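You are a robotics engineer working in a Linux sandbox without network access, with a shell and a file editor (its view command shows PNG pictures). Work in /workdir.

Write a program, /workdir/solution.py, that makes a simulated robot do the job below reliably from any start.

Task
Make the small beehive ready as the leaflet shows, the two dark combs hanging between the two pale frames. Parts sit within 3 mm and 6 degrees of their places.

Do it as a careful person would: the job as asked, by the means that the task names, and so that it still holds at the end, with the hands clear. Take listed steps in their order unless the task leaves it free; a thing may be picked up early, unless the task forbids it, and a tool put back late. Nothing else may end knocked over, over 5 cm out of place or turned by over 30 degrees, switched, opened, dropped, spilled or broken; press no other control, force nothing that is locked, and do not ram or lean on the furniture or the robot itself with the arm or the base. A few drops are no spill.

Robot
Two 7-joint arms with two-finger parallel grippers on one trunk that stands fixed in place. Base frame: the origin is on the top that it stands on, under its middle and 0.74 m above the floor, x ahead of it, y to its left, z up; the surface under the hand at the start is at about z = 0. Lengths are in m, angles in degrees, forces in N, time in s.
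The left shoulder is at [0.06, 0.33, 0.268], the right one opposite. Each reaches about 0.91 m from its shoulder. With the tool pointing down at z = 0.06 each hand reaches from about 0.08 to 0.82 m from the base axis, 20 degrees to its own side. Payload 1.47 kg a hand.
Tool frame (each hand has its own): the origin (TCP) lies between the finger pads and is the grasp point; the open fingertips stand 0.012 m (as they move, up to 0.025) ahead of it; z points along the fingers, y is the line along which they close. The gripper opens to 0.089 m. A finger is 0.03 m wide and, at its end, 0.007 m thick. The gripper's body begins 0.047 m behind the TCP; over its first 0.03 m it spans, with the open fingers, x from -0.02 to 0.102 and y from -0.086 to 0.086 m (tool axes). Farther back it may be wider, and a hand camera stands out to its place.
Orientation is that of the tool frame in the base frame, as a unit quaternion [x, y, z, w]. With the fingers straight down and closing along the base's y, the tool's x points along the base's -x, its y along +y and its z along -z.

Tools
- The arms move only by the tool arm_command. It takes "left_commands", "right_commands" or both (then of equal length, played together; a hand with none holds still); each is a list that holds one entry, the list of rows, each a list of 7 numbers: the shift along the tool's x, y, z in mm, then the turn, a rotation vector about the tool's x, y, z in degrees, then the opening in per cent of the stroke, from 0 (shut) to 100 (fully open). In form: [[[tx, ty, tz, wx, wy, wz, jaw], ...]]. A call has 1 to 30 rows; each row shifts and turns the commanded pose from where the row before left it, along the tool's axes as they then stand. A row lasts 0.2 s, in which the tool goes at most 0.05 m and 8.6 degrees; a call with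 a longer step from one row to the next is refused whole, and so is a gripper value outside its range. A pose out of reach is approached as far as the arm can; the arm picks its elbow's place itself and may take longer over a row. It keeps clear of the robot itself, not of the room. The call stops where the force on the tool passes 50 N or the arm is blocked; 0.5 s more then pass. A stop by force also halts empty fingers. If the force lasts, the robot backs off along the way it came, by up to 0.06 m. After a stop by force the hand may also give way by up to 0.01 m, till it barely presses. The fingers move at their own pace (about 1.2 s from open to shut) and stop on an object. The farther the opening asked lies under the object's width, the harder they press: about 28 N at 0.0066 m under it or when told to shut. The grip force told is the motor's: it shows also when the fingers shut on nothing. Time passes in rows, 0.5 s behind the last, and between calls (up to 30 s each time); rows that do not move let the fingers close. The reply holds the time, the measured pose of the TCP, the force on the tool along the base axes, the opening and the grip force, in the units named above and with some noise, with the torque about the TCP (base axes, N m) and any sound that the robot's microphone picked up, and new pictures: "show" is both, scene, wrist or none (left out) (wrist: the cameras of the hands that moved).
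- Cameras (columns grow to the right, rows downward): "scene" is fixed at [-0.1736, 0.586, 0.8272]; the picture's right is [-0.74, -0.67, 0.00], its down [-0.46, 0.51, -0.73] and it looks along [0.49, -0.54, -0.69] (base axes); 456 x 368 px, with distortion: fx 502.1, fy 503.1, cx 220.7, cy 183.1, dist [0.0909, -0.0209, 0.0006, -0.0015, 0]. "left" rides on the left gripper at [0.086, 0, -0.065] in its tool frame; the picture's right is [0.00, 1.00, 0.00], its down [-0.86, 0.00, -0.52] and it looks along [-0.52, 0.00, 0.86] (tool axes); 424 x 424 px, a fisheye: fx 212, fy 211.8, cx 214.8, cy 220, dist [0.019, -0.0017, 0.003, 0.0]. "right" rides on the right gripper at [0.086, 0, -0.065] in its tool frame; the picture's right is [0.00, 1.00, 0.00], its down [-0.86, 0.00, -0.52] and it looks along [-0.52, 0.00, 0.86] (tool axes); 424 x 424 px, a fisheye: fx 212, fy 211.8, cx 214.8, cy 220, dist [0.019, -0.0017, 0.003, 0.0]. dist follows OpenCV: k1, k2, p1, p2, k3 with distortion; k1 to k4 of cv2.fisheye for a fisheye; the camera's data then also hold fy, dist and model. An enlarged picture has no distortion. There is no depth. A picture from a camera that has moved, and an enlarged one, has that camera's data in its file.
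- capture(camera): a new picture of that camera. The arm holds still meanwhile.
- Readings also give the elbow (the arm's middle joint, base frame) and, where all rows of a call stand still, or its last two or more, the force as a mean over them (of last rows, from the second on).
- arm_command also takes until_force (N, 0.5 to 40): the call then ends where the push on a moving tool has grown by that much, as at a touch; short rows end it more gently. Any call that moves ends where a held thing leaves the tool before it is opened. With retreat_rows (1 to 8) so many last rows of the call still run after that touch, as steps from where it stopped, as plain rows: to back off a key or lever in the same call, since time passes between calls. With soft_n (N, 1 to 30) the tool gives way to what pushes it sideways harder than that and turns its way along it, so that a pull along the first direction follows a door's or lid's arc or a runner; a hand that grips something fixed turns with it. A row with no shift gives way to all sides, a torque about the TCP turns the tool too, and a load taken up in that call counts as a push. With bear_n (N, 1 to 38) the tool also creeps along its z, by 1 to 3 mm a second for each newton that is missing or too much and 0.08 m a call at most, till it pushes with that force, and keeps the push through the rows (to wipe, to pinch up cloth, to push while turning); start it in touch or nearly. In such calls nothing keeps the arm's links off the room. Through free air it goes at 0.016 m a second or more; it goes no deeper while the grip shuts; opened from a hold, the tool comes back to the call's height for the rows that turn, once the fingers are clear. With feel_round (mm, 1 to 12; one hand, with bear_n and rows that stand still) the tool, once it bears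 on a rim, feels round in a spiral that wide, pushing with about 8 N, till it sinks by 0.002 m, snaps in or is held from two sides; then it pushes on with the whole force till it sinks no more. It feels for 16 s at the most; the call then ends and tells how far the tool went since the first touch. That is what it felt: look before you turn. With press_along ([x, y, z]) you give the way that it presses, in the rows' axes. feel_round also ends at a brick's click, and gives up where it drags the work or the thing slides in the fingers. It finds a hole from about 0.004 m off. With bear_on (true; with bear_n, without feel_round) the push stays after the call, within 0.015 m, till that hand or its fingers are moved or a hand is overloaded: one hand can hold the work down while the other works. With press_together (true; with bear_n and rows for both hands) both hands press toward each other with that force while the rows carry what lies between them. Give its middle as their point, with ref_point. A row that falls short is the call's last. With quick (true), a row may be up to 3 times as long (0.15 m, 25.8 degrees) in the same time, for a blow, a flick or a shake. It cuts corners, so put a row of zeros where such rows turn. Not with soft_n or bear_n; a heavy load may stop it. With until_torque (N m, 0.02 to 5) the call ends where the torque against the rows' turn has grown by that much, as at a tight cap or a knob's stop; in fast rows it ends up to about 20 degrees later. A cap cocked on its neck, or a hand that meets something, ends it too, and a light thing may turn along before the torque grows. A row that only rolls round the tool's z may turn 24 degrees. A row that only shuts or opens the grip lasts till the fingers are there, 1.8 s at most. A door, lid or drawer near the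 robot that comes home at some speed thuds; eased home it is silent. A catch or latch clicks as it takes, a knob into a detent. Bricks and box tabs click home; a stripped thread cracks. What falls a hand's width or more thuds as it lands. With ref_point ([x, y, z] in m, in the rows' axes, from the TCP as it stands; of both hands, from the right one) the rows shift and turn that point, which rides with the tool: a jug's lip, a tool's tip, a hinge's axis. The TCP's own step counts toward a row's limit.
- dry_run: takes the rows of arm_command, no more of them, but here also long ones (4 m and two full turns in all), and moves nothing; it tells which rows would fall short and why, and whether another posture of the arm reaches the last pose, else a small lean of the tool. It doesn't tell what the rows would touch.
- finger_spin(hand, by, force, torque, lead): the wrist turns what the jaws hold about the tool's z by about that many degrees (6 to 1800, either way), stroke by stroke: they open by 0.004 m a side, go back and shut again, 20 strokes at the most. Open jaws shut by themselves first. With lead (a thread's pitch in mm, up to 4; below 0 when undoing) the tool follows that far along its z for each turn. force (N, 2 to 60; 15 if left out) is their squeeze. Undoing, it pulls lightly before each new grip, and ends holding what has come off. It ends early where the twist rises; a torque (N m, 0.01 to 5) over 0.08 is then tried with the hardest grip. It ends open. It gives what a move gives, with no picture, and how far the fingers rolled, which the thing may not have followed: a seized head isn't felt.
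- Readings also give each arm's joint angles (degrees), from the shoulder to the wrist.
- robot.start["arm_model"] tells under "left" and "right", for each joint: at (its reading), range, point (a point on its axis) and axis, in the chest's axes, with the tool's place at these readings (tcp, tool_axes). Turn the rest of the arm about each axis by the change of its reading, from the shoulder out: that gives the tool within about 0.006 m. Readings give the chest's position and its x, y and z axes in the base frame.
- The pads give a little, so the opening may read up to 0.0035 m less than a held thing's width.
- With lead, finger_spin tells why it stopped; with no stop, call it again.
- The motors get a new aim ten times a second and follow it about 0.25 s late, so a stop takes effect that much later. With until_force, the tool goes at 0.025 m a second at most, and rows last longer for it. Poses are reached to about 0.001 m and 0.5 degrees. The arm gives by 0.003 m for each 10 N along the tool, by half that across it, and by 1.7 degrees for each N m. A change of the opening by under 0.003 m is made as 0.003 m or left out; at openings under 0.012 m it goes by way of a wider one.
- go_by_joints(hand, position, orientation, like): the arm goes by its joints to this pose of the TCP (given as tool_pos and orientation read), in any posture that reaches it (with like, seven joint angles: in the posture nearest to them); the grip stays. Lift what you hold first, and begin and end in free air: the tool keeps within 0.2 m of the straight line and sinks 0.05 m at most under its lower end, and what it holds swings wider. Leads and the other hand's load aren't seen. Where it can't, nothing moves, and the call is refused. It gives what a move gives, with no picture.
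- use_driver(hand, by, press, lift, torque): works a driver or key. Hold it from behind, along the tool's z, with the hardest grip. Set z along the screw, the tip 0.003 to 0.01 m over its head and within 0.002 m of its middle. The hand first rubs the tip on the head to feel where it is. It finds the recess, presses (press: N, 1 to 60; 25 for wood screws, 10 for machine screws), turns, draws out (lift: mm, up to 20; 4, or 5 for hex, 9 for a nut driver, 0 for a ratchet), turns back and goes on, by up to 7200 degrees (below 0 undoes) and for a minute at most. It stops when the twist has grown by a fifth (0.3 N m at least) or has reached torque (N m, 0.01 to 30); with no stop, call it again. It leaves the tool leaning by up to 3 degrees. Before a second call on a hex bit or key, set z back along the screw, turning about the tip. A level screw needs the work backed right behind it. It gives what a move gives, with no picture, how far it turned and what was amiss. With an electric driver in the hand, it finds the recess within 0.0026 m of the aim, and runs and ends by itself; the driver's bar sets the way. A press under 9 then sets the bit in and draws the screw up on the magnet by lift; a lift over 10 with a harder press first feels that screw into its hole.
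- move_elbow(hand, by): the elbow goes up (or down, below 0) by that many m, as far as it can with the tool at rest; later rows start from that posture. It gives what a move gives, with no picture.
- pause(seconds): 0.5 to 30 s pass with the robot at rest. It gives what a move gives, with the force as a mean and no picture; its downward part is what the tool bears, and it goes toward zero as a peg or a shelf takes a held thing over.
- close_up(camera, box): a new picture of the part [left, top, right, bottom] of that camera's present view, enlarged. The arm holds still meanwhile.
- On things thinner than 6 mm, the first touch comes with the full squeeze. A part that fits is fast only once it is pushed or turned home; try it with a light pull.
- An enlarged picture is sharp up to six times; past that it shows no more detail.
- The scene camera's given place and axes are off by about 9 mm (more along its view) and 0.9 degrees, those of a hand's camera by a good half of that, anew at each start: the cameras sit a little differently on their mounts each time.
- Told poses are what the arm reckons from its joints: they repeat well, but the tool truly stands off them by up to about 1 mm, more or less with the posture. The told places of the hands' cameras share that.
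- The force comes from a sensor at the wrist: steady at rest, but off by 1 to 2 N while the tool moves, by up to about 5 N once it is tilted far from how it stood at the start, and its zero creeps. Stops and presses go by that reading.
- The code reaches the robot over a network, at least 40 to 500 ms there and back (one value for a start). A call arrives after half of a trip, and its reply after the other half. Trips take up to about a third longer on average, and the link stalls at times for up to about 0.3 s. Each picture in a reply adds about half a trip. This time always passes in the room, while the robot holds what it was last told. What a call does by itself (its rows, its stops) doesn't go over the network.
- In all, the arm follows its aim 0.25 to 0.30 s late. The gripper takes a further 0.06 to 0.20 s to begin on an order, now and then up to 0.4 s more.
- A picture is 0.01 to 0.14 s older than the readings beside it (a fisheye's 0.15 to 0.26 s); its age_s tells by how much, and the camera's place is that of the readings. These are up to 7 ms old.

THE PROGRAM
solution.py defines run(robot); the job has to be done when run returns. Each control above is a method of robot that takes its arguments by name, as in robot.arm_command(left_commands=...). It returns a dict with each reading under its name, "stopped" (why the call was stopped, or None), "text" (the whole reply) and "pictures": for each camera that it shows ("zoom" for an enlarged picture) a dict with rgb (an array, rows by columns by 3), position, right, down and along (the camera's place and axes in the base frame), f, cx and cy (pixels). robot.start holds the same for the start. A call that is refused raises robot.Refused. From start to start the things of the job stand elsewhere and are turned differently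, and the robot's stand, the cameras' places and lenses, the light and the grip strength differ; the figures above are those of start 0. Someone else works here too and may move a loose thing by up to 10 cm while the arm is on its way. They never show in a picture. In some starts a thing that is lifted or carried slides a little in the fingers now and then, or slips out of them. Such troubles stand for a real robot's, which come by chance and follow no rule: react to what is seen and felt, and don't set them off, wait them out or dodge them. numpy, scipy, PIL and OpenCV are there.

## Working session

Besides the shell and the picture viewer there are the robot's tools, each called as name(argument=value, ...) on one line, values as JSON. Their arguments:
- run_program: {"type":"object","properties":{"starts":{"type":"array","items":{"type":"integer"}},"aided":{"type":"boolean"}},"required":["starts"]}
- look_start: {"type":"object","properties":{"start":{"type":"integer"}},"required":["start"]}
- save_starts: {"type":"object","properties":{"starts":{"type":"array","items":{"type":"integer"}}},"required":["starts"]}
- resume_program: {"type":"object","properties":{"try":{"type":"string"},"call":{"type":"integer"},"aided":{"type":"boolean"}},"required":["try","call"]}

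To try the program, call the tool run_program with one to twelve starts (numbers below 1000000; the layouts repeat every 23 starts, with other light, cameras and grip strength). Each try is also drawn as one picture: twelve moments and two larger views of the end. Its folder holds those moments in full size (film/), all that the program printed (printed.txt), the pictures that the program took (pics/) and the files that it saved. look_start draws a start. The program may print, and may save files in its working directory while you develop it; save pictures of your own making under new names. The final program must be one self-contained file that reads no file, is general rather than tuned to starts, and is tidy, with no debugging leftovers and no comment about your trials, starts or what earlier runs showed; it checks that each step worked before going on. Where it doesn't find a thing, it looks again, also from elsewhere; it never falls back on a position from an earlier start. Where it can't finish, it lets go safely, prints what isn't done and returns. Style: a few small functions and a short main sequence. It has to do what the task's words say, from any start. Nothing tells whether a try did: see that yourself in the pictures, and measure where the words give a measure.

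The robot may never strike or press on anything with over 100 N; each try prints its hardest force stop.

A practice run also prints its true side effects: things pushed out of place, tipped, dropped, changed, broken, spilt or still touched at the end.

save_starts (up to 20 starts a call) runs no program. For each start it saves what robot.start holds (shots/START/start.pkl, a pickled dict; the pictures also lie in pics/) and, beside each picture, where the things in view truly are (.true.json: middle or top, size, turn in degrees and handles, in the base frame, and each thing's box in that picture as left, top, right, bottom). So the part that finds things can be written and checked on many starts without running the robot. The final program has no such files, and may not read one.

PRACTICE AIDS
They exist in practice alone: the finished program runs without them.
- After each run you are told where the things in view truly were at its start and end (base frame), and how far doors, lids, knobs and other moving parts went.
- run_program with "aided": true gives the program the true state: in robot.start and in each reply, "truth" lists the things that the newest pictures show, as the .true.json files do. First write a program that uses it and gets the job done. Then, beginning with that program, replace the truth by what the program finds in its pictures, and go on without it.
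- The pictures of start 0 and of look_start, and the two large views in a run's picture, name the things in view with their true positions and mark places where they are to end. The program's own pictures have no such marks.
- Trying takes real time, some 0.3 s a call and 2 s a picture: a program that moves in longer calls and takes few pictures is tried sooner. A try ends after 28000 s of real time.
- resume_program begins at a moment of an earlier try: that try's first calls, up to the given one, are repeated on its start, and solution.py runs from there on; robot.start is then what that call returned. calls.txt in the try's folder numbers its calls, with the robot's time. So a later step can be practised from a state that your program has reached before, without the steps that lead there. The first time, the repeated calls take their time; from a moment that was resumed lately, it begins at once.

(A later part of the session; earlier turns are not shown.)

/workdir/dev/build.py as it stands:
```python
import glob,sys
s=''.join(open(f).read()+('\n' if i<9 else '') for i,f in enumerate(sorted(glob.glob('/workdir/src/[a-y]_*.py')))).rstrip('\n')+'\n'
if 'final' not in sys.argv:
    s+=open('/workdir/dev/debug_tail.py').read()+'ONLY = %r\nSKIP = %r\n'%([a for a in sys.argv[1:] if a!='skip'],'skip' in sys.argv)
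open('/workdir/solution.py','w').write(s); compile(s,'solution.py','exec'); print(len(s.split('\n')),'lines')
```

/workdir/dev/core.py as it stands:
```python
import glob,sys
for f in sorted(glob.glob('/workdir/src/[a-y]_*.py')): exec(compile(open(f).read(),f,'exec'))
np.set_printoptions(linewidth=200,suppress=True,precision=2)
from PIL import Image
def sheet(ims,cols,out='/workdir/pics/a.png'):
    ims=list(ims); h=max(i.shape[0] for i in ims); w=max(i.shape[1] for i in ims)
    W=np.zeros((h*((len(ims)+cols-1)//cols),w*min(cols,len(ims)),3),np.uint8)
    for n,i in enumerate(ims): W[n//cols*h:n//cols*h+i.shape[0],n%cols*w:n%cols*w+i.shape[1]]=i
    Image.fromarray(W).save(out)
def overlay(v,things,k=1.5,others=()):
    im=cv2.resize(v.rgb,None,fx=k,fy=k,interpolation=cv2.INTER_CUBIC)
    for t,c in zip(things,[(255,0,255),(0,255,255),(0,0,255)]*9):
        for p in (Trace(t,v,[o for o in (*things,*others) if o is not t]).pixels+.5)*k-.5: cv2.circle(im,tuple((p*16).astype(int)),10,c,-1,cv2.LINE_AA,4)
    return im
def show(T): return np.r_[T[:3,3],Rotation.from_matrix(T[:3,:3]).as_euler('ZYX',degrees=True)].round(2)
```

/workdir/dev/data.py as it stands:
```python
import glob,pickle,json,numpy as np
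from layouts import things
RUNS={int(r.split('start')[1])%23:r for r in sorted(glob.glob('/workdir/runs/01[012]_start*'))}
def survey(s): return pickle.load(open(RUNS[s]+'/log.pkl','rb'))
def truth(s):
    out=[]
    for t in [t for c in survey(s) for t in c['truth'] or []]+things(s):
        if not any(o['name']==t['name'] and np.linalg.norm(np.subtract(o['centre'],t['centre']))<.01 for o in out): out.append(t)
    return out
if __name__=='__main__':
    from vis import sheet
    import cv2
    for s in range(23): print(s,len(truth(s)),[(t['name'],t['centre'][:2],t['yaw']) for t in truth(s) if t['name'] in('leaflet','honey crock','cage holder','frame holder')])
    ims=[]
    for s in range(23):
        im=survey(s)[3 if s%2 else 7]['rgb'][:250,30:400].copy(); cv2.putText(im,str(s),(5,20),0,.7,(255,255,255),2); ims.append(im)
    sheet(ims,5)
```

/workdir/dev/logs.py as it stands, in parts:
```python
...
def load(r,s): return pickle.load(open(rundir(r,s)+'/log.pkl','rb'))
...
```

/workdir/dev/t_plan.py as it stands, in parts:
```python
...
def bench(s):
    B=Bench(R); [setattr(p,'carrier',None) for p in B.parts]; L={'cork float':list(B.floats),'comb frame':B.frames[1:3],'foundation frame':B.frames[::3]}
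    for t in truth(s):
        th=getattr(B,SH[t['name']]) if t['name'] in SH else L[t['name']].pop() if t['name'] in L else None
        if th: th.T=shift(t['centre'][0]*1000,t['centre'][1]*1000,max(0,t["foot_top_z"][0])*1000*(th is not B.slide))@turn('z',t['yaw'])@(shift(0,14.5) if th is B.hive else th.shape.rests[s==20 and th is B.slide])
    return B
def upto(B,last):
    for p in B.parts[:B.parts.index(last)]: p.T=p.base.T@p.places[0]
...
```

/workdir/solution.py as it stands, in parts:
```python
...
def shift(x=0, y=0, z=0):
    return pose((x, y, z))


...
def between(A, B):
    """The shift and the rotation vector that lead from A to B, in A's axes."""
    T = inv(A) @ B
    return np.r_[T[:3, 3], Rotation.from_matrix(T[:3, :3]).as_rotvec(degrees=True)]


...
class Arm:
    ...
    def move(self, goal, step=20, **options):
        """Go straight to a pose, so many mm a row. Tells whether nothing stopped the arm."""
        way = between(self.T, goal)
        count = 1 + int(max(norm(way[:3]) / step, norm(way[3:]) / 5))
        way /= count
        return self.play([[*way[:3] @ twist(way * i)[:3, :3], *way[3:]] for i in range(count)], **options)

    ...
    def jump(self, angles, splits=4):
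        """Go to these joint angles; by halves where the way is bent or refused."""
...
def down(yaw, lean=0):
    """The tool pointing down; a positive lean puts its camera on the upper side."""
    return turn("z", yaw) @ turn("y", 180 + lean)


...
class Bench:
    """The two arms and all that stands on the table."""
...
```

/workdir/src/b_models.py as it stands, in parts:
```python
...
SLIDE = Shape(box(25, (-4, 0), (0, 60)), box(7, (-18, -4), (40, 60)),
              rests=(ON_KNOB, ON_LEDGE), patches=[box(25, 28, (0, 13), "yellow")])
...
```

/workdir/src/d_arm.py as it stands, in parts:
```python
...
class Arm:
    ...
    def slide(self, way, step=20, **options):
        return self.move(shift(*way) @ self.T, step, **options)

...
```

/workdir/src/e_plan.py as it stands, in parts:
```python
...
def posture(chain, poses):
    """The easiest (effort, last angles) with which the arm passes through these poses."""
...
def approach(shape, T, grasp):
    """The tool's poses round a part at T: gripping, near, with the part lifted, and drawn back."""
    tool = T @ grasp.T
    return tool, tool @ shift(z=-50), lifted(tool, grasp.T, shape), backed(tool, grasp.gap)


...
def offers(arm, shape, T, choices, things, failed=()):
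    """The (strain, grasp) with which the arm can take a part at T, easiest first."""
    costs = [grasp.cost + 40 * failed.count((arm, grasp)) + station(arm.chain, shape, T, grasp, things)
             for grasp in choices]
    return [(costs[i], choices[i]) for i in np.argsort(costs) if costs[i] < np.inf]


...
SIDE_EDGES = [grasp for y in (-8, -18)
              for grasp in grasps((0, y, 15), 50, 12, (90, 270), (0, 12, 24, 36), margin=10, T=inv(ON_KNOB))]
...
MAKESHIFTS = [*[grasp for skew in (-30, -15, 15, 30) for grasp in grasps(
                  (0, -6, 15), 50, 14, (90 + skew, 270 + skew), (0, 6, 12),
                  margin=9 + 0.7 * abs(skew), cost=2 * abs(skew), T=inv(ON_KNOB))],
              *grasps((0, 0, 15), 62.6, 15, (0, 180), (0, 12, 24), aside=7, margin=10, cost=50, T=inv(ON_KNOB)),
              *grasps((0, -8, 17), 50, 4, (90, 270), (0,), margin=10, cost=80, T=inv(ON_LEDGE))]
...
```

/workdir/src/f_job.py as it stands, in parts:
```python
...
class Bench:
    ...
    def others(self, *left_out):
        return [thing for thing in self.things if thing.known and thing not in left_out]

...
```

```bash
cd /workdir/dev; W=150 ./lg 25 6 625 665 'fit#[0-9]+ |hive' | head -32; python3 - <<'E'
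from core import *
import pickle
st=pickle.load(open('/workdir/shots/0/start.pkl','rb')); print(np.array(st['arm_model']['left']['range']).T)
E
```

```text
 626.6 l ar 1 [269.9 162.7 211.7 -13.6 10.5 -179.5] gap 69.9 F [0.1 0.3 -1.3] 
 629.2 l go 0 [502.6 383.7 366.7 -82. 37.6 -119.2] gap 69.9 F [2.7 1.5 -1.2] [-33 -41 20 153 -72 3 -44] 
 629.2 TROUBLE the left arm refused to move: it found no way there; nothing moved
 631.3 l go 0 [418.9 416.8 257.4 -174.4 48.4 167.3] gap 69.9 F [2.3 1.3 -0.7] [-65 -45 28 156 -111 -31 -75] 
 631.3 TROUBLE the left arm refused to move: it found no way there; nothing moved
 633.0 l go 0 [314.1 425.6 194.2 167.6 22. 162.9] gap 69.9 F [1.8 0.7 -0.8] [-80 -47 32 157 -132 -48 -88] 
 633.0 TROUBLE the left arm refused to move: it found no way there; nothing moved
 634.5 l go 0 [251.2 419.3 177.1 162.9 9.6 169.1] gap 69.9 F [1.2 0.4 -0.8] [-86 -47 34 157 -142 -56 -94] 
 634.5 TROUBLE the left arm refused to move: it found no way there; nothing moved
 636.0 l ar 1 [250.9 419.3 176.7 163. 9.5 169.2] gap 75.9 F [1.2 0.6 -0.6] 
 638.3 l ar 7 [238.1 411.5 235. 163. 9.5 169.3] gap 75.9 F [1.1 0.6 -1.1] 
 640.1 l go 0 [401.8 577.5 409.2 174.7 56.6 136.1] gap 75.9 F [2.8 1.4 -1.4] [-83 -44 22 140 -110 -29 -86] 
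 642.0 l go 0 [313.9 740.4 567.9 -30.4 72.6 -109.6] gap 75.9 F [1.8 0.6 -1.9] [-76 -36 13 130 -76 13 -79] 
 644.5 l go 0 [190.9 670. 399.9 0.1 0.2 -179.9] gap 75.9 F [0.3 0.4 -0.9] [-67 -20 -2 109 -1 91 -68] 
 648.6 l go 0 [369.3 631.4 400.1 0.1 -0.1 179.9] gap 75.9 F [0.6 0.4 -1.1] [-44 -7 0 97 0 91 -44] 
 652.5 l go 0 [418.7 370.2 400.2 0. -0.1 180.] gap 75.9 F [0.7 0.3 -0.7] [-6 -21 0 109 0 91 -6] 
 656.1 l go 0 [438.7 100. 399.6 0. 0. -179.9] gap 75.9 F [0.3 0.6 -0.9] [30 -5 2 94 0 91 31] 
 660.5 l go 0 [199.9 130.1 399.4 0.1 -0.1 180.] gap 75.9 F [0.6 0.3 -0.6] [53 -43 1 124 1 98 54] 
 664.7 l go 0 [409.8 405.9 421.8 0.1 -0.1 179.9] gap 75.9 F [0.5 0.4 -0.6] [-12 -20 0 105 0 95 -12] 
[[-175. -116. -175.   -3. -175.  -95. -175.]
 [ 175.  118.  175.  181.  175.  178.  175.]]
```

```bash
cd /workdir/dev; cat > t_off.py <<'E'
from t_plan import *
s=int(sys.argv[1]); B=bench(s); upto(B,B.slide); G=SIDE_EDGES+MAKESHIFTS
for arm in B.arms:
    for c,g in offers(arm,SLIDE,B.slide.T,G,B.others(B.slide))[:14]:
        P=approach(SLIDE,B.slide.T,g); print(arm.name,G.index(g),g.gap,'%.0f'%c,show(P[0]).round(),show(P[-1])[:3].round(),np.degrees(posture(arm.chain,P[:1])[1]).round(),np.degrees(posture(arm.chain,P)[1]).round())
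E
OMP_NUM_THREADS=1 python3 t_off.py 6; cat t_top.py | head -20
```

```text
left 50 70 168 [188. 400.  24. -18.   0. 180.] [188. 400. 173.] [-106.  -16.   61.  168. -145.  -24.   84.] [-101.  -52.   39.  159. -148.  -69.   75.]
left 60 80 184 [188. 400.  24.  -3.   0. 180.] [188. 400. 170.] [-106.  -16.   61.  168. -145.  -24.   99.] [-101.  -51.   40.  159. -148.  -68.   90.]
left 59 80 211 [190. 400.  25.  -3.   6. 180.] [206. 399. 172.] [-120.  -20.   83.  163. -145.  -29.  107.] [-101.  -47.   50.  153. -149.  -68.  101.]
from t_plan import *
ims=[]
for s in map(int,sys.argv[1:]):
    B=bench(s); upto(B,B.slide); c=B.slide.T[:2,3] if s!=17 else np.array([170,0]); k=1 if s!=17 else .5; im=np.full((400,400,3),255,np.uint8)
    for t in B.others():
        for o,z,_,_,T in t.shape.solids:
            P=apply(t.T@T,[(*p,h) for p in o for h in z]); px=np.int32((200-(P[:,:2]-c)*k)[:,::-1])
            cv2.polylines(im,[cv2.convexHull(np.ascontiguousarray(px))],True,(255,0,0) if t is B.slide else (0,0,0) if P[:,2].max()>40 else (0,150,255),1)
    cv2.putText(im,str(s),(5,20),0,.7,(0,0,0),2); ims.append(im)
sheet(ims,3)
```

```bash
cd /workdir/dev; python3 build.py final; cat >> ../solution.py <<'E'


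def run(robot):
    np.set_printoptions(suppress=True, precision=1, linewidth=200)
    B = Bench(robot); L, R = B.arms
    L.jump(np.radians([-33, -41, 20, 153, -72, 3, -44]))
    for q in ([-65, -45, 28, 156, -111, -31, -75], [-80, -47, 32, 157, -132, -48, -88], [-86, -47, 34, 157, -142, -56, -94]):
        L.jump(np.radians(q))
    print(L.T[:3, 3], np.degrees(L.angles))
    def dry(*goals):
        rows, T = [], L.T
        for g in goals:
            rows.append([*map(float, between(T, g)), 80.0]); T = g
        print(robot.dry_run(left_commands=[rows])["text"][:600])
    for yaw in (162, -18):
        for x in (230, 210, 188):
            print(yaw, x); dry(shift(x, 400, 173) @ down(yaw + 180), shift(x, 400, 100) @ down(yaw + 180), shift(x, 400, 24) @ down(yaw + 180))
    g = shift(188, 400, 173) @ down(162 + 180)
    print(L.move(g), L.T[:3, 3], np.degrees(L.angles))
    dry(shift(z=-150) @ L.T)
E
```

```text
1348 lines
```

run_program(starts=[6], aided=true)

```text
start 6: the program ran to its end; ended at 14 s after 12 calls; force stops 0; side effects: none; picture: runs/026_start6/film.png
truly, at the start (base frame, m): hive box middle [0.217, 0.088, 0.06], turned -103.0 degrees; foundation frame middle [0.291, 0.305, 0.062], turned -92.0 degrees; comb frame middle [0.294, 0.385, 0.062], turned -92.0 degrees; comb frame middle [0.29, 0.265, 0.062], turned -92.0 degrees; foundation frame middle [0.293, 0.345, 0.062], turned -92.0 degrees; queen excluder middle [0.295, 0.433, 0.061], turned -92.0 degrees; entrance slide middle [0.183, 0.403, 0.005], turned 57.0 degrees; feeder trough middle [0.209, 0.593, 0.049], turned 175.0 degrees; cork float middle [0.419, 0.119, 0.045], turned -28.0 degrees; cork float middle [0.35, 0.534, 0.045], turned -101.0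 degrees; crown board middle [0.291, -0.19, 0.012], turned -91.0 degrees; queen cage middle [0.266, -0.419, 0.027], turned -60.0 degrees; hive roof middle [0.453, -0.215, 0.029], turned 90.0 degrees; leaflet middle [0.665, 0.116, 0.133], turned -91.0 degrees; frame holder middle [0.293, 0.365, 0.051], turned -92.0 degrees
truly, at the end (base frame, m): hive box middle [0.217, 0.088, 0.06], turned -103.0 degrees; foundation frame middle [0.291, 0.305, 0.062], turned -92.0 degrees; comb frame middle [0.294, 0.385, 0.062], turned -92.0 degrees; comb frame middle [0.29, 0.265, 0.062], turned -92.0 degrees; foundation frame middle [0.293, 0.345, 0.062], turned -92.0 degrees; queen excluder middle [0.295, 0.433, 0.061], turned -92.0 degrees; entrance slide middle [0.183, 0.403, 0.005], turned 57.0 degrees; feeder trough middle [0.209, 0.593, 0.049], turned 175.0 degrees; cork float middle [0.419, 0.119, 0.045], turned -28.0 degrees; cork float middle [0.35, 0.534, 0.045], turned -101.0 degrees; crown board middle [0.291, -0.19, 0.012], turned -91.0 degrees; queen cage middle [0.266, -0.419, 0.027], turned -60.0 degrees; hive roof middle [0.453, -0.215, 0.029], turned 90.0 degrees; frame holder middle [0.293, 0.365, 0.051], turned -92.0 degrees; leaflet middle [0.665, 0.116, 0.133], turned -91.0 degrees
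[253.1 419.9 177.6] [ -82.1  -45.2   31.9  156.7 -144.4  -54.2  -90.6]
162 230
every row is in reach
162 210
every row is in reach
162 188
every row is in reach
-18 230
left hand would fall short: row 1 (row 1: the arm would meet the robot's body; short by 0.022 m and 127.0 degrees; another posture of the arm reaches the last pose)
-18 210
left hand would fall short: row 1 (row 1: the arm would meet the robot's body; short by 0.034 m and 127.0 degrees; another posture of the arm reaches the last pose)
-18 188
left hand would fall short: row 1, 2 (row 1: the arm would meet the robot's body; short by 0.047 m and 121.0 degrees; another posture of the arm reaches the last pose)
True [187.7 400.5 173.3] [ -52.7  -32.5   15.4  154.9 -170.6  -57.2  -62.9]
every row is in reach
```

```bash
cd /workdir; ls; wc -l src/*; cat src/a_geometry.py src/b_models.py
```

```text
dev
old
pics
runs
shots
solution.py
src
start0
  161 src/a_geometry.py
   86 src/b_models.py
  325 src/c_vision.py
  163 src/d_arm.py
  209 src/e_plan.py
  398 src/f_job.py
 1342 total
"""Assemble the small beehive in the order of its leaflet.

Every thing is a small solid model. It is found by its colours in the hand cameras' pictures
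and then fitted to their edges. Lengths are in mm, angles in degrees, poses are 4 x 4 matrices.
"""
from contextlib import suppress
from functools import cached_property, lru_cache
from itertools import cycle, permutations, product

import cv2
import numpy as np
from scipy.optimize import least_squares
from scipy.spatial.transform import Rotation

inv = np.linalg.inv
norm = np.linalg.norm


# ---------------------------------------------------------------- geometry

def pose(position=(0, 0, 0), axes=np.eye(3)):
    T = np.tile(np.eye(4), (*np.shape(position)[:-1], 1, 1))
    T[..., :3, :3], T[..., :3, 3] = axes, position
    return T


def shift(x=0, y=0, z=0):
    return pose((x, y, z))


def twist(step):
    """The pose of a shift and a rotation vector."""
    return pose(step[..., :3], Rotation.from_rotvec(step[..., 3:], degrees=True).as_matrix())


def turn(axis, angle):
    return twist(angle * np.eye(6)[3 + "xyz".index(axis)])


def between(A, B):
    """The shift and the rotation vector that lead from A to B, in A's axes."""
    T = inv(A) @ B
    return np.r_[T[:3, 3], Rotation.from_matrix(T[:3, :3]).as_rotvec(degrees=True)]


def wrap(angle, period):
    return (angle + period / 2) % period - period / 2


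def apply(T, points):
    return np.asarray(points) @ T[:3, :3].T + T[:3, 3]


def box(x, y, z, colour=None, edges="tbs", T=np.eye(4)):
    """A block between limits (one number means plus and minus). Of its top, bottom and side
    edges those named show in pictures; colour is that of its top."""
    (x0, x1), (y0, y1) = (sorted(v) if np.ndim(v) else (-v, v) for v in (x, y))
    return np.array([[x0, y0], [x1, y0], [x1, y1], [x0, y1]], float), z, colour, edges, T


def disc(radius, z, colour=None, edges="tbs", x=0, y=0):
    angles = np.linspace(0, 2 * np.pi, 20, endpoint=False)
    return np.c_[np.cos(angles), np.sin(angles)] * radius + (x, y), z, colour, edges, np.eye(4)


class Shape:
    """A set of upright prisms: their planes, and points along their edges. It looks the same
    when turned by period, lies in one of the poses rests, and shows patches from above."""

    def __init__(self, *solids, density=2, period=360, rests=(np.eye(4),), patches=None):
        self.solids, self.period, self.rests, self.patches = solids, period, rests, {}
        for outline, (_, top), colour, _, _ in patches or solids:
            if colour:
                self.patches.setdefault((colour, top), []).append(outline)
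        planes, samples = [], []
        up = np.array([0, 0, 1.0])
        for outline, (z0, z1), _, edges, T in solids:
            R = T[:3, :3]
            low, high = (np.c_[outline, np.full(len(outline), z)] for z in (z0, z1))
            sides = np.roll(low, -1, 0) - low
            normals = np.cross(sides, up) / norm(sides, axis=1)[:, None]
            planes.append(np.r_[np.c_[normals, -(normals * low).sum(1)],
                                [[*up, -z1], [*-up, z0]]] @ inv(T))
            for i, normal in enumerate(normals):
                for kind, first, way, other in (("t", high[i], sides[i], up),
                                                ("b", low[i], sides[i], -up),
                                                ("s", low[i], high[i] - low[i], normals[i - 1])):
                    count = max(1, round(density * np.sqrt(norm(way))))
                    samples += [[*apply(T, first + way * (k + 0.5) / count), *R @ way / norm(way),
                                 *R @ normal, *R @ other, kind in edges] for k in range(count)]
        self.first = np.cumsum([0] + [len(p) for p in planes[:-1]])
        self.planes = np.concatenate(planes)
        self.points, self.ways, self.left, self.right, shown = np.split(np.array(samples),
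                                                                        [3, 6, 9, 12], axis=1)
        self.shown = shown[:, 0] > 0
        self.low, self.high = self.points.min(0), self.points.max(0)
        self.middle = (self.low + self.high) / 2
        self.radius = norm(self.high - self.middle)

    def heights(self, points):
        return points @ self.planes[:, :3].T + self.planes[:, 3]

    def distance(self, points):
        """About how far each point lies outside."""
        return np.maximum.reduceat(self.heights(points), self.first, axis=1).min(1)

    def hides(self, eye, points):
        """Which points the shape hides from the eye."""
        here, there = self.heights(points) + 0.2, self.heights(eye) + 0.2
        part = here / (here - there + 1e-9)
        enter = np.maximum.reduceat(np.where(here > there, part, 0), self.first, axis=1)
        leave = np.minimum.reduceat(np.where(here <= there, part, 1), self.first, axis=1)
        return (np.maximum(enter, 0) < leave).any(1)

    def facing(self, eye):
        """The edge points that face the eye; of round sides only the outline."""
        left, right = (((eye - self.points) * n).sum(1) > 0 for n in (self.left, self.right))
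        sharp = (self.left * self.right).sum(1) < 0.5
        return np.flatnonzero(self.shown & np.where(sharp, left | right, left != right))


class Thing:
    """A shape at a pose. It moves with its carrier, if it has one."""

    def __init__(self, name, shape, local=None, carrier=None):
        self.name, self.shape, self.local, self.carrier = name, shape, local, carrier

    @property
    def T(self):
        return self.carrier.T @ self.local if self.carrier else self.local

    @T.setter
    def T(self, T):
        self.local = inv(self.carrier.T) @ T if self.carrier else T

    @property
    def known(self):
        return self.local is not None and getattr(self.carrier, "known", True)

    def rest_on(self, carrier):
        T, self.carrier = self.T, carrier
        self.T = T

    @property
    def middle(self):
        return apply(self.T, self.shape.middle)

    @property
    def points(self):
        return apply(self.T, self.shape.points)

    def hides(self, eye, points):
        back = inv(self.T)
        return self.shape.hides(apply(back, eye), apply(back, points))

    def distance(self, points):
        return self.shape.distance(apply(inv(self.T), points))

    def distance_to_box(self, points):
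        local = apply(inv(self.T), points)
        return np.maximum(local - self.shape.high, self.shape.low - local).max(1)

# ---------------------------------------------------------------- the things

SIDES = (1, -1)
ROUND = 18      # the period of round things
FRAME_PLACES = (23, -13, -49, -85)
HOLDER_PLACES = (100, 60, 20, -20)

HIVE = Shape(
    *[solid for s in SIDES for solid in (
        box(123, (s * 62.2, s * 68), (12.5, 120), "green"),
        box((s * 117.3, s * 123), 62.2, (12.5, 120), "green"),
        box((s * 107.2, s * 117.3), 58.1, (12, 112)),
        box(117.3, (s * 58.1, s * 62.2), (12, 112)),
        box(107.2, (s * 52.2, s * 58.1), (12, 100.5)),
        *[box(x, (s * 52.3, s * 57.7), (100.5, 106.8))
          for x in ((33.3, 107), (-2.7, 12.5), (-38.7, -23.5), (-74.7, -59.5), (-107, -95.5))],
        *[box(x, (s * 46.5, s * 52.2), (12, 99.5)) for x in ((39.9, 44.7), (51.3, 56.1))],
        box((-40 + s * 26.3, -40 + s * 32), (-76.5, -68), (11.5, 49.5)),
        box((-40 + s * 19.1, -40 + s * 26.3), (-76.5, -73.7), (11.5, 49.5)))],
    box(123, 68, (0, 12.5), edges="s"),
    box((-80, 0), (-97, -68), (0, 11.5)), density=1.5)

HOLDER = Shape(
    box(120, 63.7, (0, 12)),
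    *[solid for s in SIDES for solid in (
        box((-44, 120), (s * 50.5, s * 62), (86, 96)),
        *[box((x - 5, x + 5), (s * 50.5, s * 62), (12, 86), edges="") for x in (-39, 115)],
        *[box((x - 3, x + 3), (s * 50.5, s * 63), (96, 101), edges="") for x in (-40, 0, 40, 80)],
        *[box((x + s * 3.6, x + s * 8.3), 19.7, (12, 34)) for x in (-104.8, -67.5)])], density=1.5)
COMB, FOUNDATION = (Shape(box(9, 56.6, (78.4, 88), colour), box(8, 47.7, (0, 78.4)), period=180)
                    for colour in ("comb", "pale"))
EXCLUDER = Shape(box(2.5, 43.7, (0, 98), "metal", "t"), *[box(2.5, (s * 44.2, s * 51), (0, 98)) for s in SIDES], period=180)
TROUGH = Shape(
    *[solid for s in SIDES for solid in (
        box((s * 21.1, s * 23.4), 50, (0, 69.5)),
        box(21.1, (s * 47.7, s * 50), (0, 69.5), edges="t"))],
    box(20.5, 2.4, (2, 97)), box(23.4, 50, (0, 2.3), edges="b"),
    period=180, patches=[box(19, (s * 5, s * 45), (0, 66), "shade") for s in SIDES])
FLOAT = Shape(box(18.9, 18.9, (0, 9.8), "cork"), disc(6.1, (9.8, 89)), disc(5, (89, 90), "cork", "t"), period=90)
ON_KNOB = shift(z=5) @ turn("x", 71) @ shift(0, 9, -30)
ON_LEDGE = shift(z=17) @ turn("x", 88) @ shift(z=-30)
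SLIDE = Shape(box(25, (-4, 0), (0, 60)), box(7, (-18, -4), (40, 60)),
              rests=(ON_KNOB, ON_LEDGE), patches=[box(25, 28, (0, 13), "yellow")])
CROWN = Shape(box(116, 61, (0, 8), "pale"), box((9.7, 25.3), 39.7, (8, 23)),
              disc(14, (8, 8.01), edges="t", x=81.6), disc(8, (8, 8.01), edges="t", x=-30.8))
BUNG = Shape(disc(12.8, (0, 5.5)), disc(18.2, (5.5, 17.7)), disc(16.3, (17.7, 19.8), "cork", "t"), density=1, period=ROUND)
CAGE = Shape(disc(7, (0, 39.5)), disc(12, (39.5, 52)), disc(10, (52, 54), "yellow", "t"), density=1, period=ROUND)
ROOF = Shape(box(135, 80, (35, 37), "metal"), box(133, 78, (0, 35)), box(59, 9.5, (37, 57), "red"),
             period=180)
CAGE_STAND = Shape(box(18, 52, (0, 8), "pale cork"), disc(12, (8, 50), y=-35))
LEAFLET = Shape(
    box(210, (0, 3), (0, 297), T=shift(y=-96) @ turn("x", -27)),
    box(210, (3, 40), (0, 297), edges="", T=shift(y=-96) @ turn("x", -27)),
    box(210, (0, 96), (0, 150), edges=""), density=1.5,
    patches=[box(210, (-96, -90), (0, 6), "paper"),
             *[box((s * 202, s * 210), (z / 2 - 116, z / 2 - 76), (0, z), "paper") for s in SIDES for z in (45, 120)]])
STAND = Shape(*[disc(radius, z, x=60, y=330 * s) for s in SIDES for radius, z in ((64, (0, 180)), (75, (180, 340)))],
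              disc(52, (0, 70)), box((-120, 64), 34, (0, 105)), box((-80, 20), 20, (105, 350)), density=0.7)
RESTING_ARM = Shape(disc(110, (150, 640), x=24), density=0.5)     # the room that the other arm keeps from it


def stocked_holder(places, with_excluder):
    """The holder with frames at these places."""
    return Shape(*HOLDER.solids, *[box((-70, -65), 51, (12, 110))] * with_excluder,
                 *[box((x - 9.5, x + 9.5), 57, (96, 106), "comb pale") for x in places],
                 *[box((x - 4, x + 4), 48, (18, 96), edges="") for x in places], density=1.5)


def fingertip(gap):
    """How far the fingertips stand ahead of the tool's origin."""
    return np.sqrt(55 ** 2 - (gap / 2 - 9) ** 2) - 30


@lru_cache(maxsize=None)
def fingers_shape(gap):
    tip, half = fingertip(gap), gap / 2
    return Shape(*[solid for s in SIDES for solid in (
        box(15, (s * half, s * (half + 7)), (tip - 40, tip)),
        box(8, (s * half, s * (half + 14)), (tip - 42, tip - 9)),
        box(15, (s * half, s * (half + 30)), (-47, tip - 42)),
        box(15, (s * half, s * (half + 52)), (-75, tip - 58)))], box((-20, 30), 50, (-100, -47)), density=1)


WRIST = Shape(box(37, 50, (-150, -100)), box((-56, -30), 17, (-122, -80)), disc(46, (-300, -150)),
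              box((30, 115), 15, (-125, -90)), box((76, 115), 15, (-100, -62)), density=0.8)
```

```bash
cd /workdir; cat src/c_vision.py
```

```text
# ---------------------------------------------------------------- seeing

# Red, green and blue as multiples of the table's, and how much the tint may differ from that.
COLOURS = {
    "green": ((0.62, 0.85, 0.83), (0.45, 0.11, 0.10)),
    "yellow": ((1.37, 1.23, 0.58), (0.35, 0.12, 0.22)),
    "comb": ((1.37, 0.81, 0.62), (0.30, 0.13, 0.10)),
    "red": ((1.04, 0.51, 0.49), (0.30, 0.18, 0.10)),
    "pale": ((1.45, 1.40, 1.19), (0.17, 0.08, 0.06)),
    "cork": ((1.07, 0.93, 0.72), (0.22, 0.06, 0.07)),
    "metal": ((0.92, 0.99, 1.10), (0.30, 0.05, 0.05)),
    "shade": ((0.41, 0.42, 0.43), (0.30, 0.06, 0.07)),
    "paper": ((1.20, 1.23, 1.30), (0.30, 0.04, 0.04)),
}
CELL = 3
GRID = np.stack(np.meshgrid(np.arange(-90, 800, CELL), np.arange(-960, 880, CELL), [0],
                            indexing="ij"), -1)[:, :, 0]


def sample(image, pixels):
    return cv2.remap(image, pixels.astype(np.float32), None, cv2.INTER_LINEAR,
                     borderMode=cv2.BORDER_REPLICATE)


def strength_of(slope):
    return np.clip(slope / 0.05 - 0.25, 0, 1)


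class Camera:
    """What is learnt of a hand camera: how it truly sits, and how it sees the table."""

    def __init__(self):
        self.mount, self.table = np.eye(4), None

    def tint(self, rgb):
        """Brightness, red over green and green over blue, as logarithms against the table."""
        logs = np.log((np.minimum(rgb, 255) / self.table + 0.1) / 1.1)
        return np.float32(logs @ [[1 / 3, 1, 0], [1 / 3, -1, 1], [1 / 3, 0, -1]])


class View:
    """One picture, with the hand as it then stood."""

    def __init__(self, picture, camera, hand):
        self.rgb, self.camera, self.hand = picture["rgb"], camera, hand
        axes = np.transpose([picture[k] for k in ("right", "down", "along")])
        self.told = pose(np.multiply(picture["position"], 1000), Rotation.from_matrix(axes).as_matrix())
        self.fisheye = picture["dist"] if picture.get("model") == "fisheye" else None
        self.focal = np.array([picture["f"], picture.get("fy", picture["f"])])
        self.centre = np.array([picture["cx"], picture["cy"]]) - 0.5

    @property
    def T(self):
        return self.told @ self.camera.mount

    def carried(self, hand):
        """The picture as if taken where the hand is now, to measure what the hand holds."""
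        self.told, self.hand = hand.T @ inv(self.hand.T) @ self.told, hand
        return self

    @cached_property
    def tint(self):
        return self.camera.tint(cv2.GaussianBlur(np.float32(self.rgb), (0, 0), 0.7))

    @cached_property
    def ridges(self):
        """The strength of the picture's edges, for each of eight directions."""
        down, right = np.gradient(self.tint * np.float32((1, 1.5, 1.5)), axis=(0, 1))
        pixels, layers = np.indices(self.rgb.shape[:2])[::-1].transpose(1, 2, 0), []
        for angle in np.arange(8) * np.pi / 8:
            way = np.float32([np.cos(angle), np.sin(angle)])
            slope, other = (norm(right * a + down * b, axis=2) for a, b in (way, way[::-1] * (-1, 1)))
            peak = (slope > sample(slope, pixels - way)) & (slope >= sample(slope, pixels + way))
            layers.append(strength_of(slope) * (peak & (other < 0.6 * slope)))
        return np.dstack(layers)

    def likeness(self, colours):
        """How much each pixel looks like one of the colours named."""
        apart = [(self.tint - self.camera.tint(self.camera.table * ratio)) / spread
                 for ratio, spread in map(COLOURS.get, colours.split())]
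        return np.float32(np.exp(-0.5 * np.square(apart).sum(-1).min(0)))

    def project(self, points):
        local = apply(inv(self.T), points)
        flat, depth = local[..., :2], local[..., 2:]
        if self.fisheye is None:
            return self.centre + self.focal * flat / np.maximum(depth, 1)
        off = norm(flat, axis=-1, keepdims=True) + 1e-9
        angle = np.arctan2(off, depth)
        bent = angle * np.polyval([*self.fisheye[::-1], 1], angle ** 2)
        return self.centre + self.focal * flat * bent / off

    def inside(self, pixels):
        middle = (np.array(self.rgb.shape[1::-1]) - 1) / 2
        inside = (abs(pixels - middle) < middle - 3).all(-1)
        if self.fisheye is not None:
            inside &= norm(pixels - self.centre, axis=-1) < 1.09 * self.focal[0]
        return inside

    def uncovered(self, things):
        """A mask of the pixels that show neither the hand nor one of these things."""
        mask = np.ones(self.rgb.shape[:2], np.float32)
        for thing in (self.hand, *things):
            for outline, heights, _, _, T in thing.shape.solids:
                if thing.shape is not HOLDER or heights[1] > 12:
                    ring = np.linspace(outline, np.roll(outline, 1, 0), 4).reshape(-1, 2)
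                    points = apply(thing.T @ T, [(*p, z) for p in ring for z in heights])
                    pixels = self.project(points).clip(-2000, 2000).round().astype(np.int32)
                    cv2.fillConvexPoly(mask, cv2.convexHull(pixels), 0)
        return mask


def table_colour(views):
    """The commonest colour in the middle of the work place."""
    points = GRID[50:210:3, 200:440:3]
    pixels = np.concatenate([sample(v.rgb, at)[v.inside(at)] for v in views
                             for at in [v.project(points)]]) + 1.0
    colour = np.median(pixels, axis=0)
    for _ in range(5):
        logs = np.log(pixels / colour)
        apart = abs(logs - 0.8 * logs.mean(1, keepdims=True)).sum(1)
        colour = np.median(pixels[apart < np.median(apart)], axis=0)
    return colour


def colour_map(views, masks, colour, z):
    """How much each place at this height looks like the colour, over all views."""
    points = GRID + (0, 0, z)
    total, weights = 0, 0.1
    for view, mask in zip(views, masks):
        pixels, rays = view.project(points), view.T[:3, 3] - points
        weight = view.inside(pixels) * sample(mask, pixels) * (rays[..., 2] / norm(rays, axis=-1)) ** 6
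        total = total + weight * sample(view.likeness(colour), pixels)
        weights = weights + weight
    return np.float32(total / weights)


def stencil(outlines, yaw, size):
    """A filter that answers to a colour inside the outlines and none of it just round them."""
    image = np.zeros((2 * size + 1,) * 2, np.uint8)
    for outline in outlines:
        cells = outline @ turn("z", yaw)[:2, :2].T / CELL + size
        cv2.fillConvexPoly(image, np.int32(cells[:, ::-1] * 16), 1, shift=4)
    ring = cv2.dilate(image, np.ones((7, 7), np.uint8)) - image
    return np.float32(image / image.sum() - ring / ring.sum())


def suggest(shape, views, known, yaws):
    """The likeliest poses of a shape on the table, by its colour patches, each with its score."""
    masks = [view.uncovered(known) for view in views]
    maps = [colour_map(views, masks, *patch) for patch in shape.patches]
    size = int(shape.radius * 1.2 / CELL) + 5
    found, best = [], []
    for yaw in yaws:
        score = sum(cv2.filter2D(image, -1, stencil(outlines, yaw, size), borderType=cv2.BORDER_CONSTANT)
                    for image, outlines in zip(maps, shape.patches.values())) / len(maps)
        peaks = np.argwhere((score == cv2.dilate(score, np.ones((9, 9)))) & (score > 0.08))
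        found += [(score[i, j], GRID[i, j], yaw) for i, j in peaks]
    for score, place, yaw in sorted(found, key=lambda f: -f[0]):
        if len(best) == 6 or best and score < best[0][0] / 2:
            break
        if all(norm(place - other) > 20 or abs(wrap(yaw - turned, shape.period)) > 45 for _, other, turned in best):
            best.append((score, place, yaw))
    return [(score, shift(*place) @ turn("z", yaw) @ rest) for score, place, yaw in best for rest in shape.rests]


class Trace:
    """A thing's edge points that a view should show, and the picture's edges across them."""

    def __init__(self, thing, view, others):
        self.thing, self.view, shape = thing, view, thing.shape
        eye = view.T[:3, 3]
        seen = shape.facing(apply(inv(thing.T), eye))
        seen = seen[view.inside(view.project(apply(thing.T, shape.points[seen])))]
        outside = apply(thing.T, shape.points + 0.3 * (shape.left + shape.right))
        for cover in (thing, view.hand, *others):
            seen = seen[~cover.hides(eye, outside[seen])]
        self.points = shape.points[seen]
        self.pixels = view.project(apply(thing.T, self.points))
        along = view.project(apply(thing.T, self.points + shape.ways[seen])) - self.pixels
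        self.along = along / (norm(along, axis=1, keepdims=True) + 1e-9)
        self.across = self.along[:, ::-1] * (-1, 1)

    def offsets(self):
        """How far across its edge each point has come since the trace was made."""
        now = self.view.project(apply(self.thing.T, self.points))
        return ((now - self.pixels) * self.across).sum(1)

    def support(self, poses, weights, blur):
        """For each pose, the weight of the points that then lie near an edge of their direction."""
        used = np.flatnonzero(weights)
        kinds = np.rint(np.arctan2(*self.across[used].T[::-1]) * 8 / np.pi).astype(int) % 8
        soft = np.minimum(cv2.GaussianBlur(self.view.ridges, (0, 0), blur) * 2.5 * blur, 1)
        pixels = self.view.project(self.points[used] @ poses[:, :3, :3].swapaxes(1, 2) + poses[:, None, :3, 3])
        columns, rows = np.rint(pixels).astype(int).clip(0, np.array(soft.shape[1::-1]) - 1).transpose(2, 0, 1)
        return soft[rows, columns, kinds] @ weights[used]

    def edges(self, reach):
        """Strength and place of the edges along each point's normal, by half pixels."""
        steps = np.arange(-2 * reach - 2, 2 * reach + 3) / 2
        line = self.pixels[:, None] + self.across[:, None] * steps[:, None]
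        tint = sum(sample(self.view.tint, line + k * self.along[:, None]) for k in (-1.5, 0, 1.5)) / 3
        slope = norm((tint[:, 2:] - tint[:, :-2]) * (1, 1.5, 1.5), axis=2)
        strength = strength_of(slope[:, 1:-1]) * (slope[:, 1:-1] >= np.maximum(slope[:, :-2], slope[:, 2:]))
        peaks = np.log(slope + 1e-6) + 1.5 * tint[:, 1:-1, 0]     # a logarithm moves edges to their dark side
        before, here, after = peaks[:, :-2], peaks[:, 1:-1], peaks[:, 2:]
        beside = (before - after) / np.minimum(before - 2 * here + after, -1e-6) / 4
        return strength, steps[2:-2] + beside.clip(-1.5, 1.5)


def traces(thing, views, others):
    return [trace for view in views for trace in [Trace(thing, view, others)] if len(trace.points)]


def linearise(place, state, marks):
    """How the marks' offsets change with each entry of the state."""
    columns = []
    for nudge in np.eye(len(state)) * 0.01:
        place(state + nudge)
        columns.append(np.concatenate([mark.offsets() for mark in marks]) / 0.01)
    place(state)
    return np.array(columns)


def importance(slopes):
    """Weights that sum to one and favour the points which alone fix some part of the pose."""
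    leverage = (slopes * np.linalg.solve(slopes @ slopes.T + 30 * np.eye(len(slopes)), slopes)).sum(0)
    return (leverage / leverage.sum() + 1 / len(leverage)) / 2


def search(marks, slopes, moves, effort):
    """The state, within about two units each way, that puts the most points on edges."""
    random = np.random.default_rng(0)
    weights = importance(slopes)
    picks = np.bincount(np.searchsorted(np.cumsum(weights), np.arange(0.002, 1, 0.005)), minlength=len(weights))
    picks = np.split(picks, np.cumsum([len(mark.points) for mark in marks]))
    size = np.percentile(norm(slopes, axis=0), 90)
    states = np.zeros((1, 6))
    for scale, count in ((2.3, 60 * effort), (0.5, effort), (0.2, effort), (0.07, effort)):
        steps = random.uniform(-scale, scale, (count, len(states), 6))
        steps[0] = 0
        states = (states + steps).reshape(-1, 6)
        poses = moves(states)
        score = sum(mark.support(poses, pick, max(1, size * min(scale, 0.6) / 3)) for mark, pick in zip(marks, picks))
        states = states[np.argsort(0.004 * (states ** 2).sum(1) - score / 200)[:25]]
    return states[0]


def settle(marks, slopes, state, reach, firmness):
    """The step that draws the points to their nearest edges, and the share that then lies on one."""
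    strength, places = (np.concatenate(a) for a in zip(*[mark.edges(reach) for mark in marks]))
    best = np.argmax(strength * np.exp(-(places / reach) ** 2), axis=1)
    strength, places = (a[np.arange(len(a)), best] for a in (strength, places))
    step = np.zeros(len(state))
    for _ in range(6):
        weights = strength / (1 + ((step @ slopes - places) / (reach / 4)) ** 2)
        step = np.linalg.solve(slopes * weights @ slopes.T + firmness * np.eye(len(state)),
                               slopes * weights @ places - firmness * state)
    return step, strength * np.exp(-(step @ slopes - places) ** 2) @ importance(slopes)


def fit(thing, views, spread, others=(), axes=None, effort=60, camera=None):
    """Fit the thing's pose, and a camera's mount if given, to the views. The pose may be off by
    spread along and about axes (upright ones through its middle); with no effort to search, by a
    fifth of that. Gives the share of edges met, or nan if too few are in view."""
    start, axes = thing.T, shift(*thing.middle) if axes is None else axes
    mount = camera and camera.mount
    others = [other for other in others if other is not thing]

    def moves(states):
        return axes @ twist(states[..., :6] * spread) @ inv(axes) @ start

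    def place(state):
        thing.T = moves(state)
        if camera:
            camera.mount = mount @ twist(state[6:] * (15, 15, 15, 2.5, 2.5, 2.5))

    state, share = np.zeros(12 if camera else 6), 0
    for reach in [0] * (effort > 0) + [3, 2, 2]:
        marks = traces(thing, views, others)
        if sum(len(mark.points) for mark in marks) < 25:
            return np.nan
        slopes = linearise(place, state, marks)
        if reach:
            step, share = settle(marks, slopes, state, reach, 1 if effort else 25)
        else:
            step = search(marks, slopes, moves, effort)
        state = state + step
        place(state)
    return share


def nearest(views, thing):
    return sorted(views, key=lambda view: norm((view.T - thing.T)[:2, 3]))[:4]


def find(thing, views, known, yaws=None):
    """Look for a thing in views from above. Gives the share of its edges met."""
    step = 5 if thing.shape.radius > 100 else 18
    best = 0, 0, None
    for score, thing.T in suggest(thing.shape, views, known, yaws or range(0, thing.shape.period, step)):
        share = fit(thing, nearest(views, thing), (5, 5, 3, 0, 0, 0.6 * step), known, effort=20)
        if score * share ** 2 > best[0]:
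            best = score * share ** 2, share, thing.T
    _, share, thing.T = best
    return share


def calibrate(camera, hive, close, wide):
    """Learn how a camera sits, so that its close and wide views of the hive agree."""
    start, corners = shift(z=-hive.T[2, 3]) @ hive.T, hive.shape.points[::50]
    seen = []
    for view in close:
        hive.T = start
        fit(hive, [view], (6, 6, 4, 0.4, 0.4, 1), effort=200)
        seen.append(inv(view.T) @ hive.T)

    def misses(state):
        camera.mount, hive.T = twist(state[:6]), start @ shift(*state[6:8]) @ turn("z", state[8])
        apart = [apply(view.T @ T, corners) - apply(hive.T, corners) for view, T in zip(close, seen)]
        return np.r_[np.ravel(apart), state[:6] * (0.3, 0.3, 0.3, 4, 4, 4)]

    misses(least_squares(misses, np.zeros(9)).x)
    return fit(hive, close + wide, (10, 10, 0, 0, 0, 2.5), effort=0, camera=camera)
```

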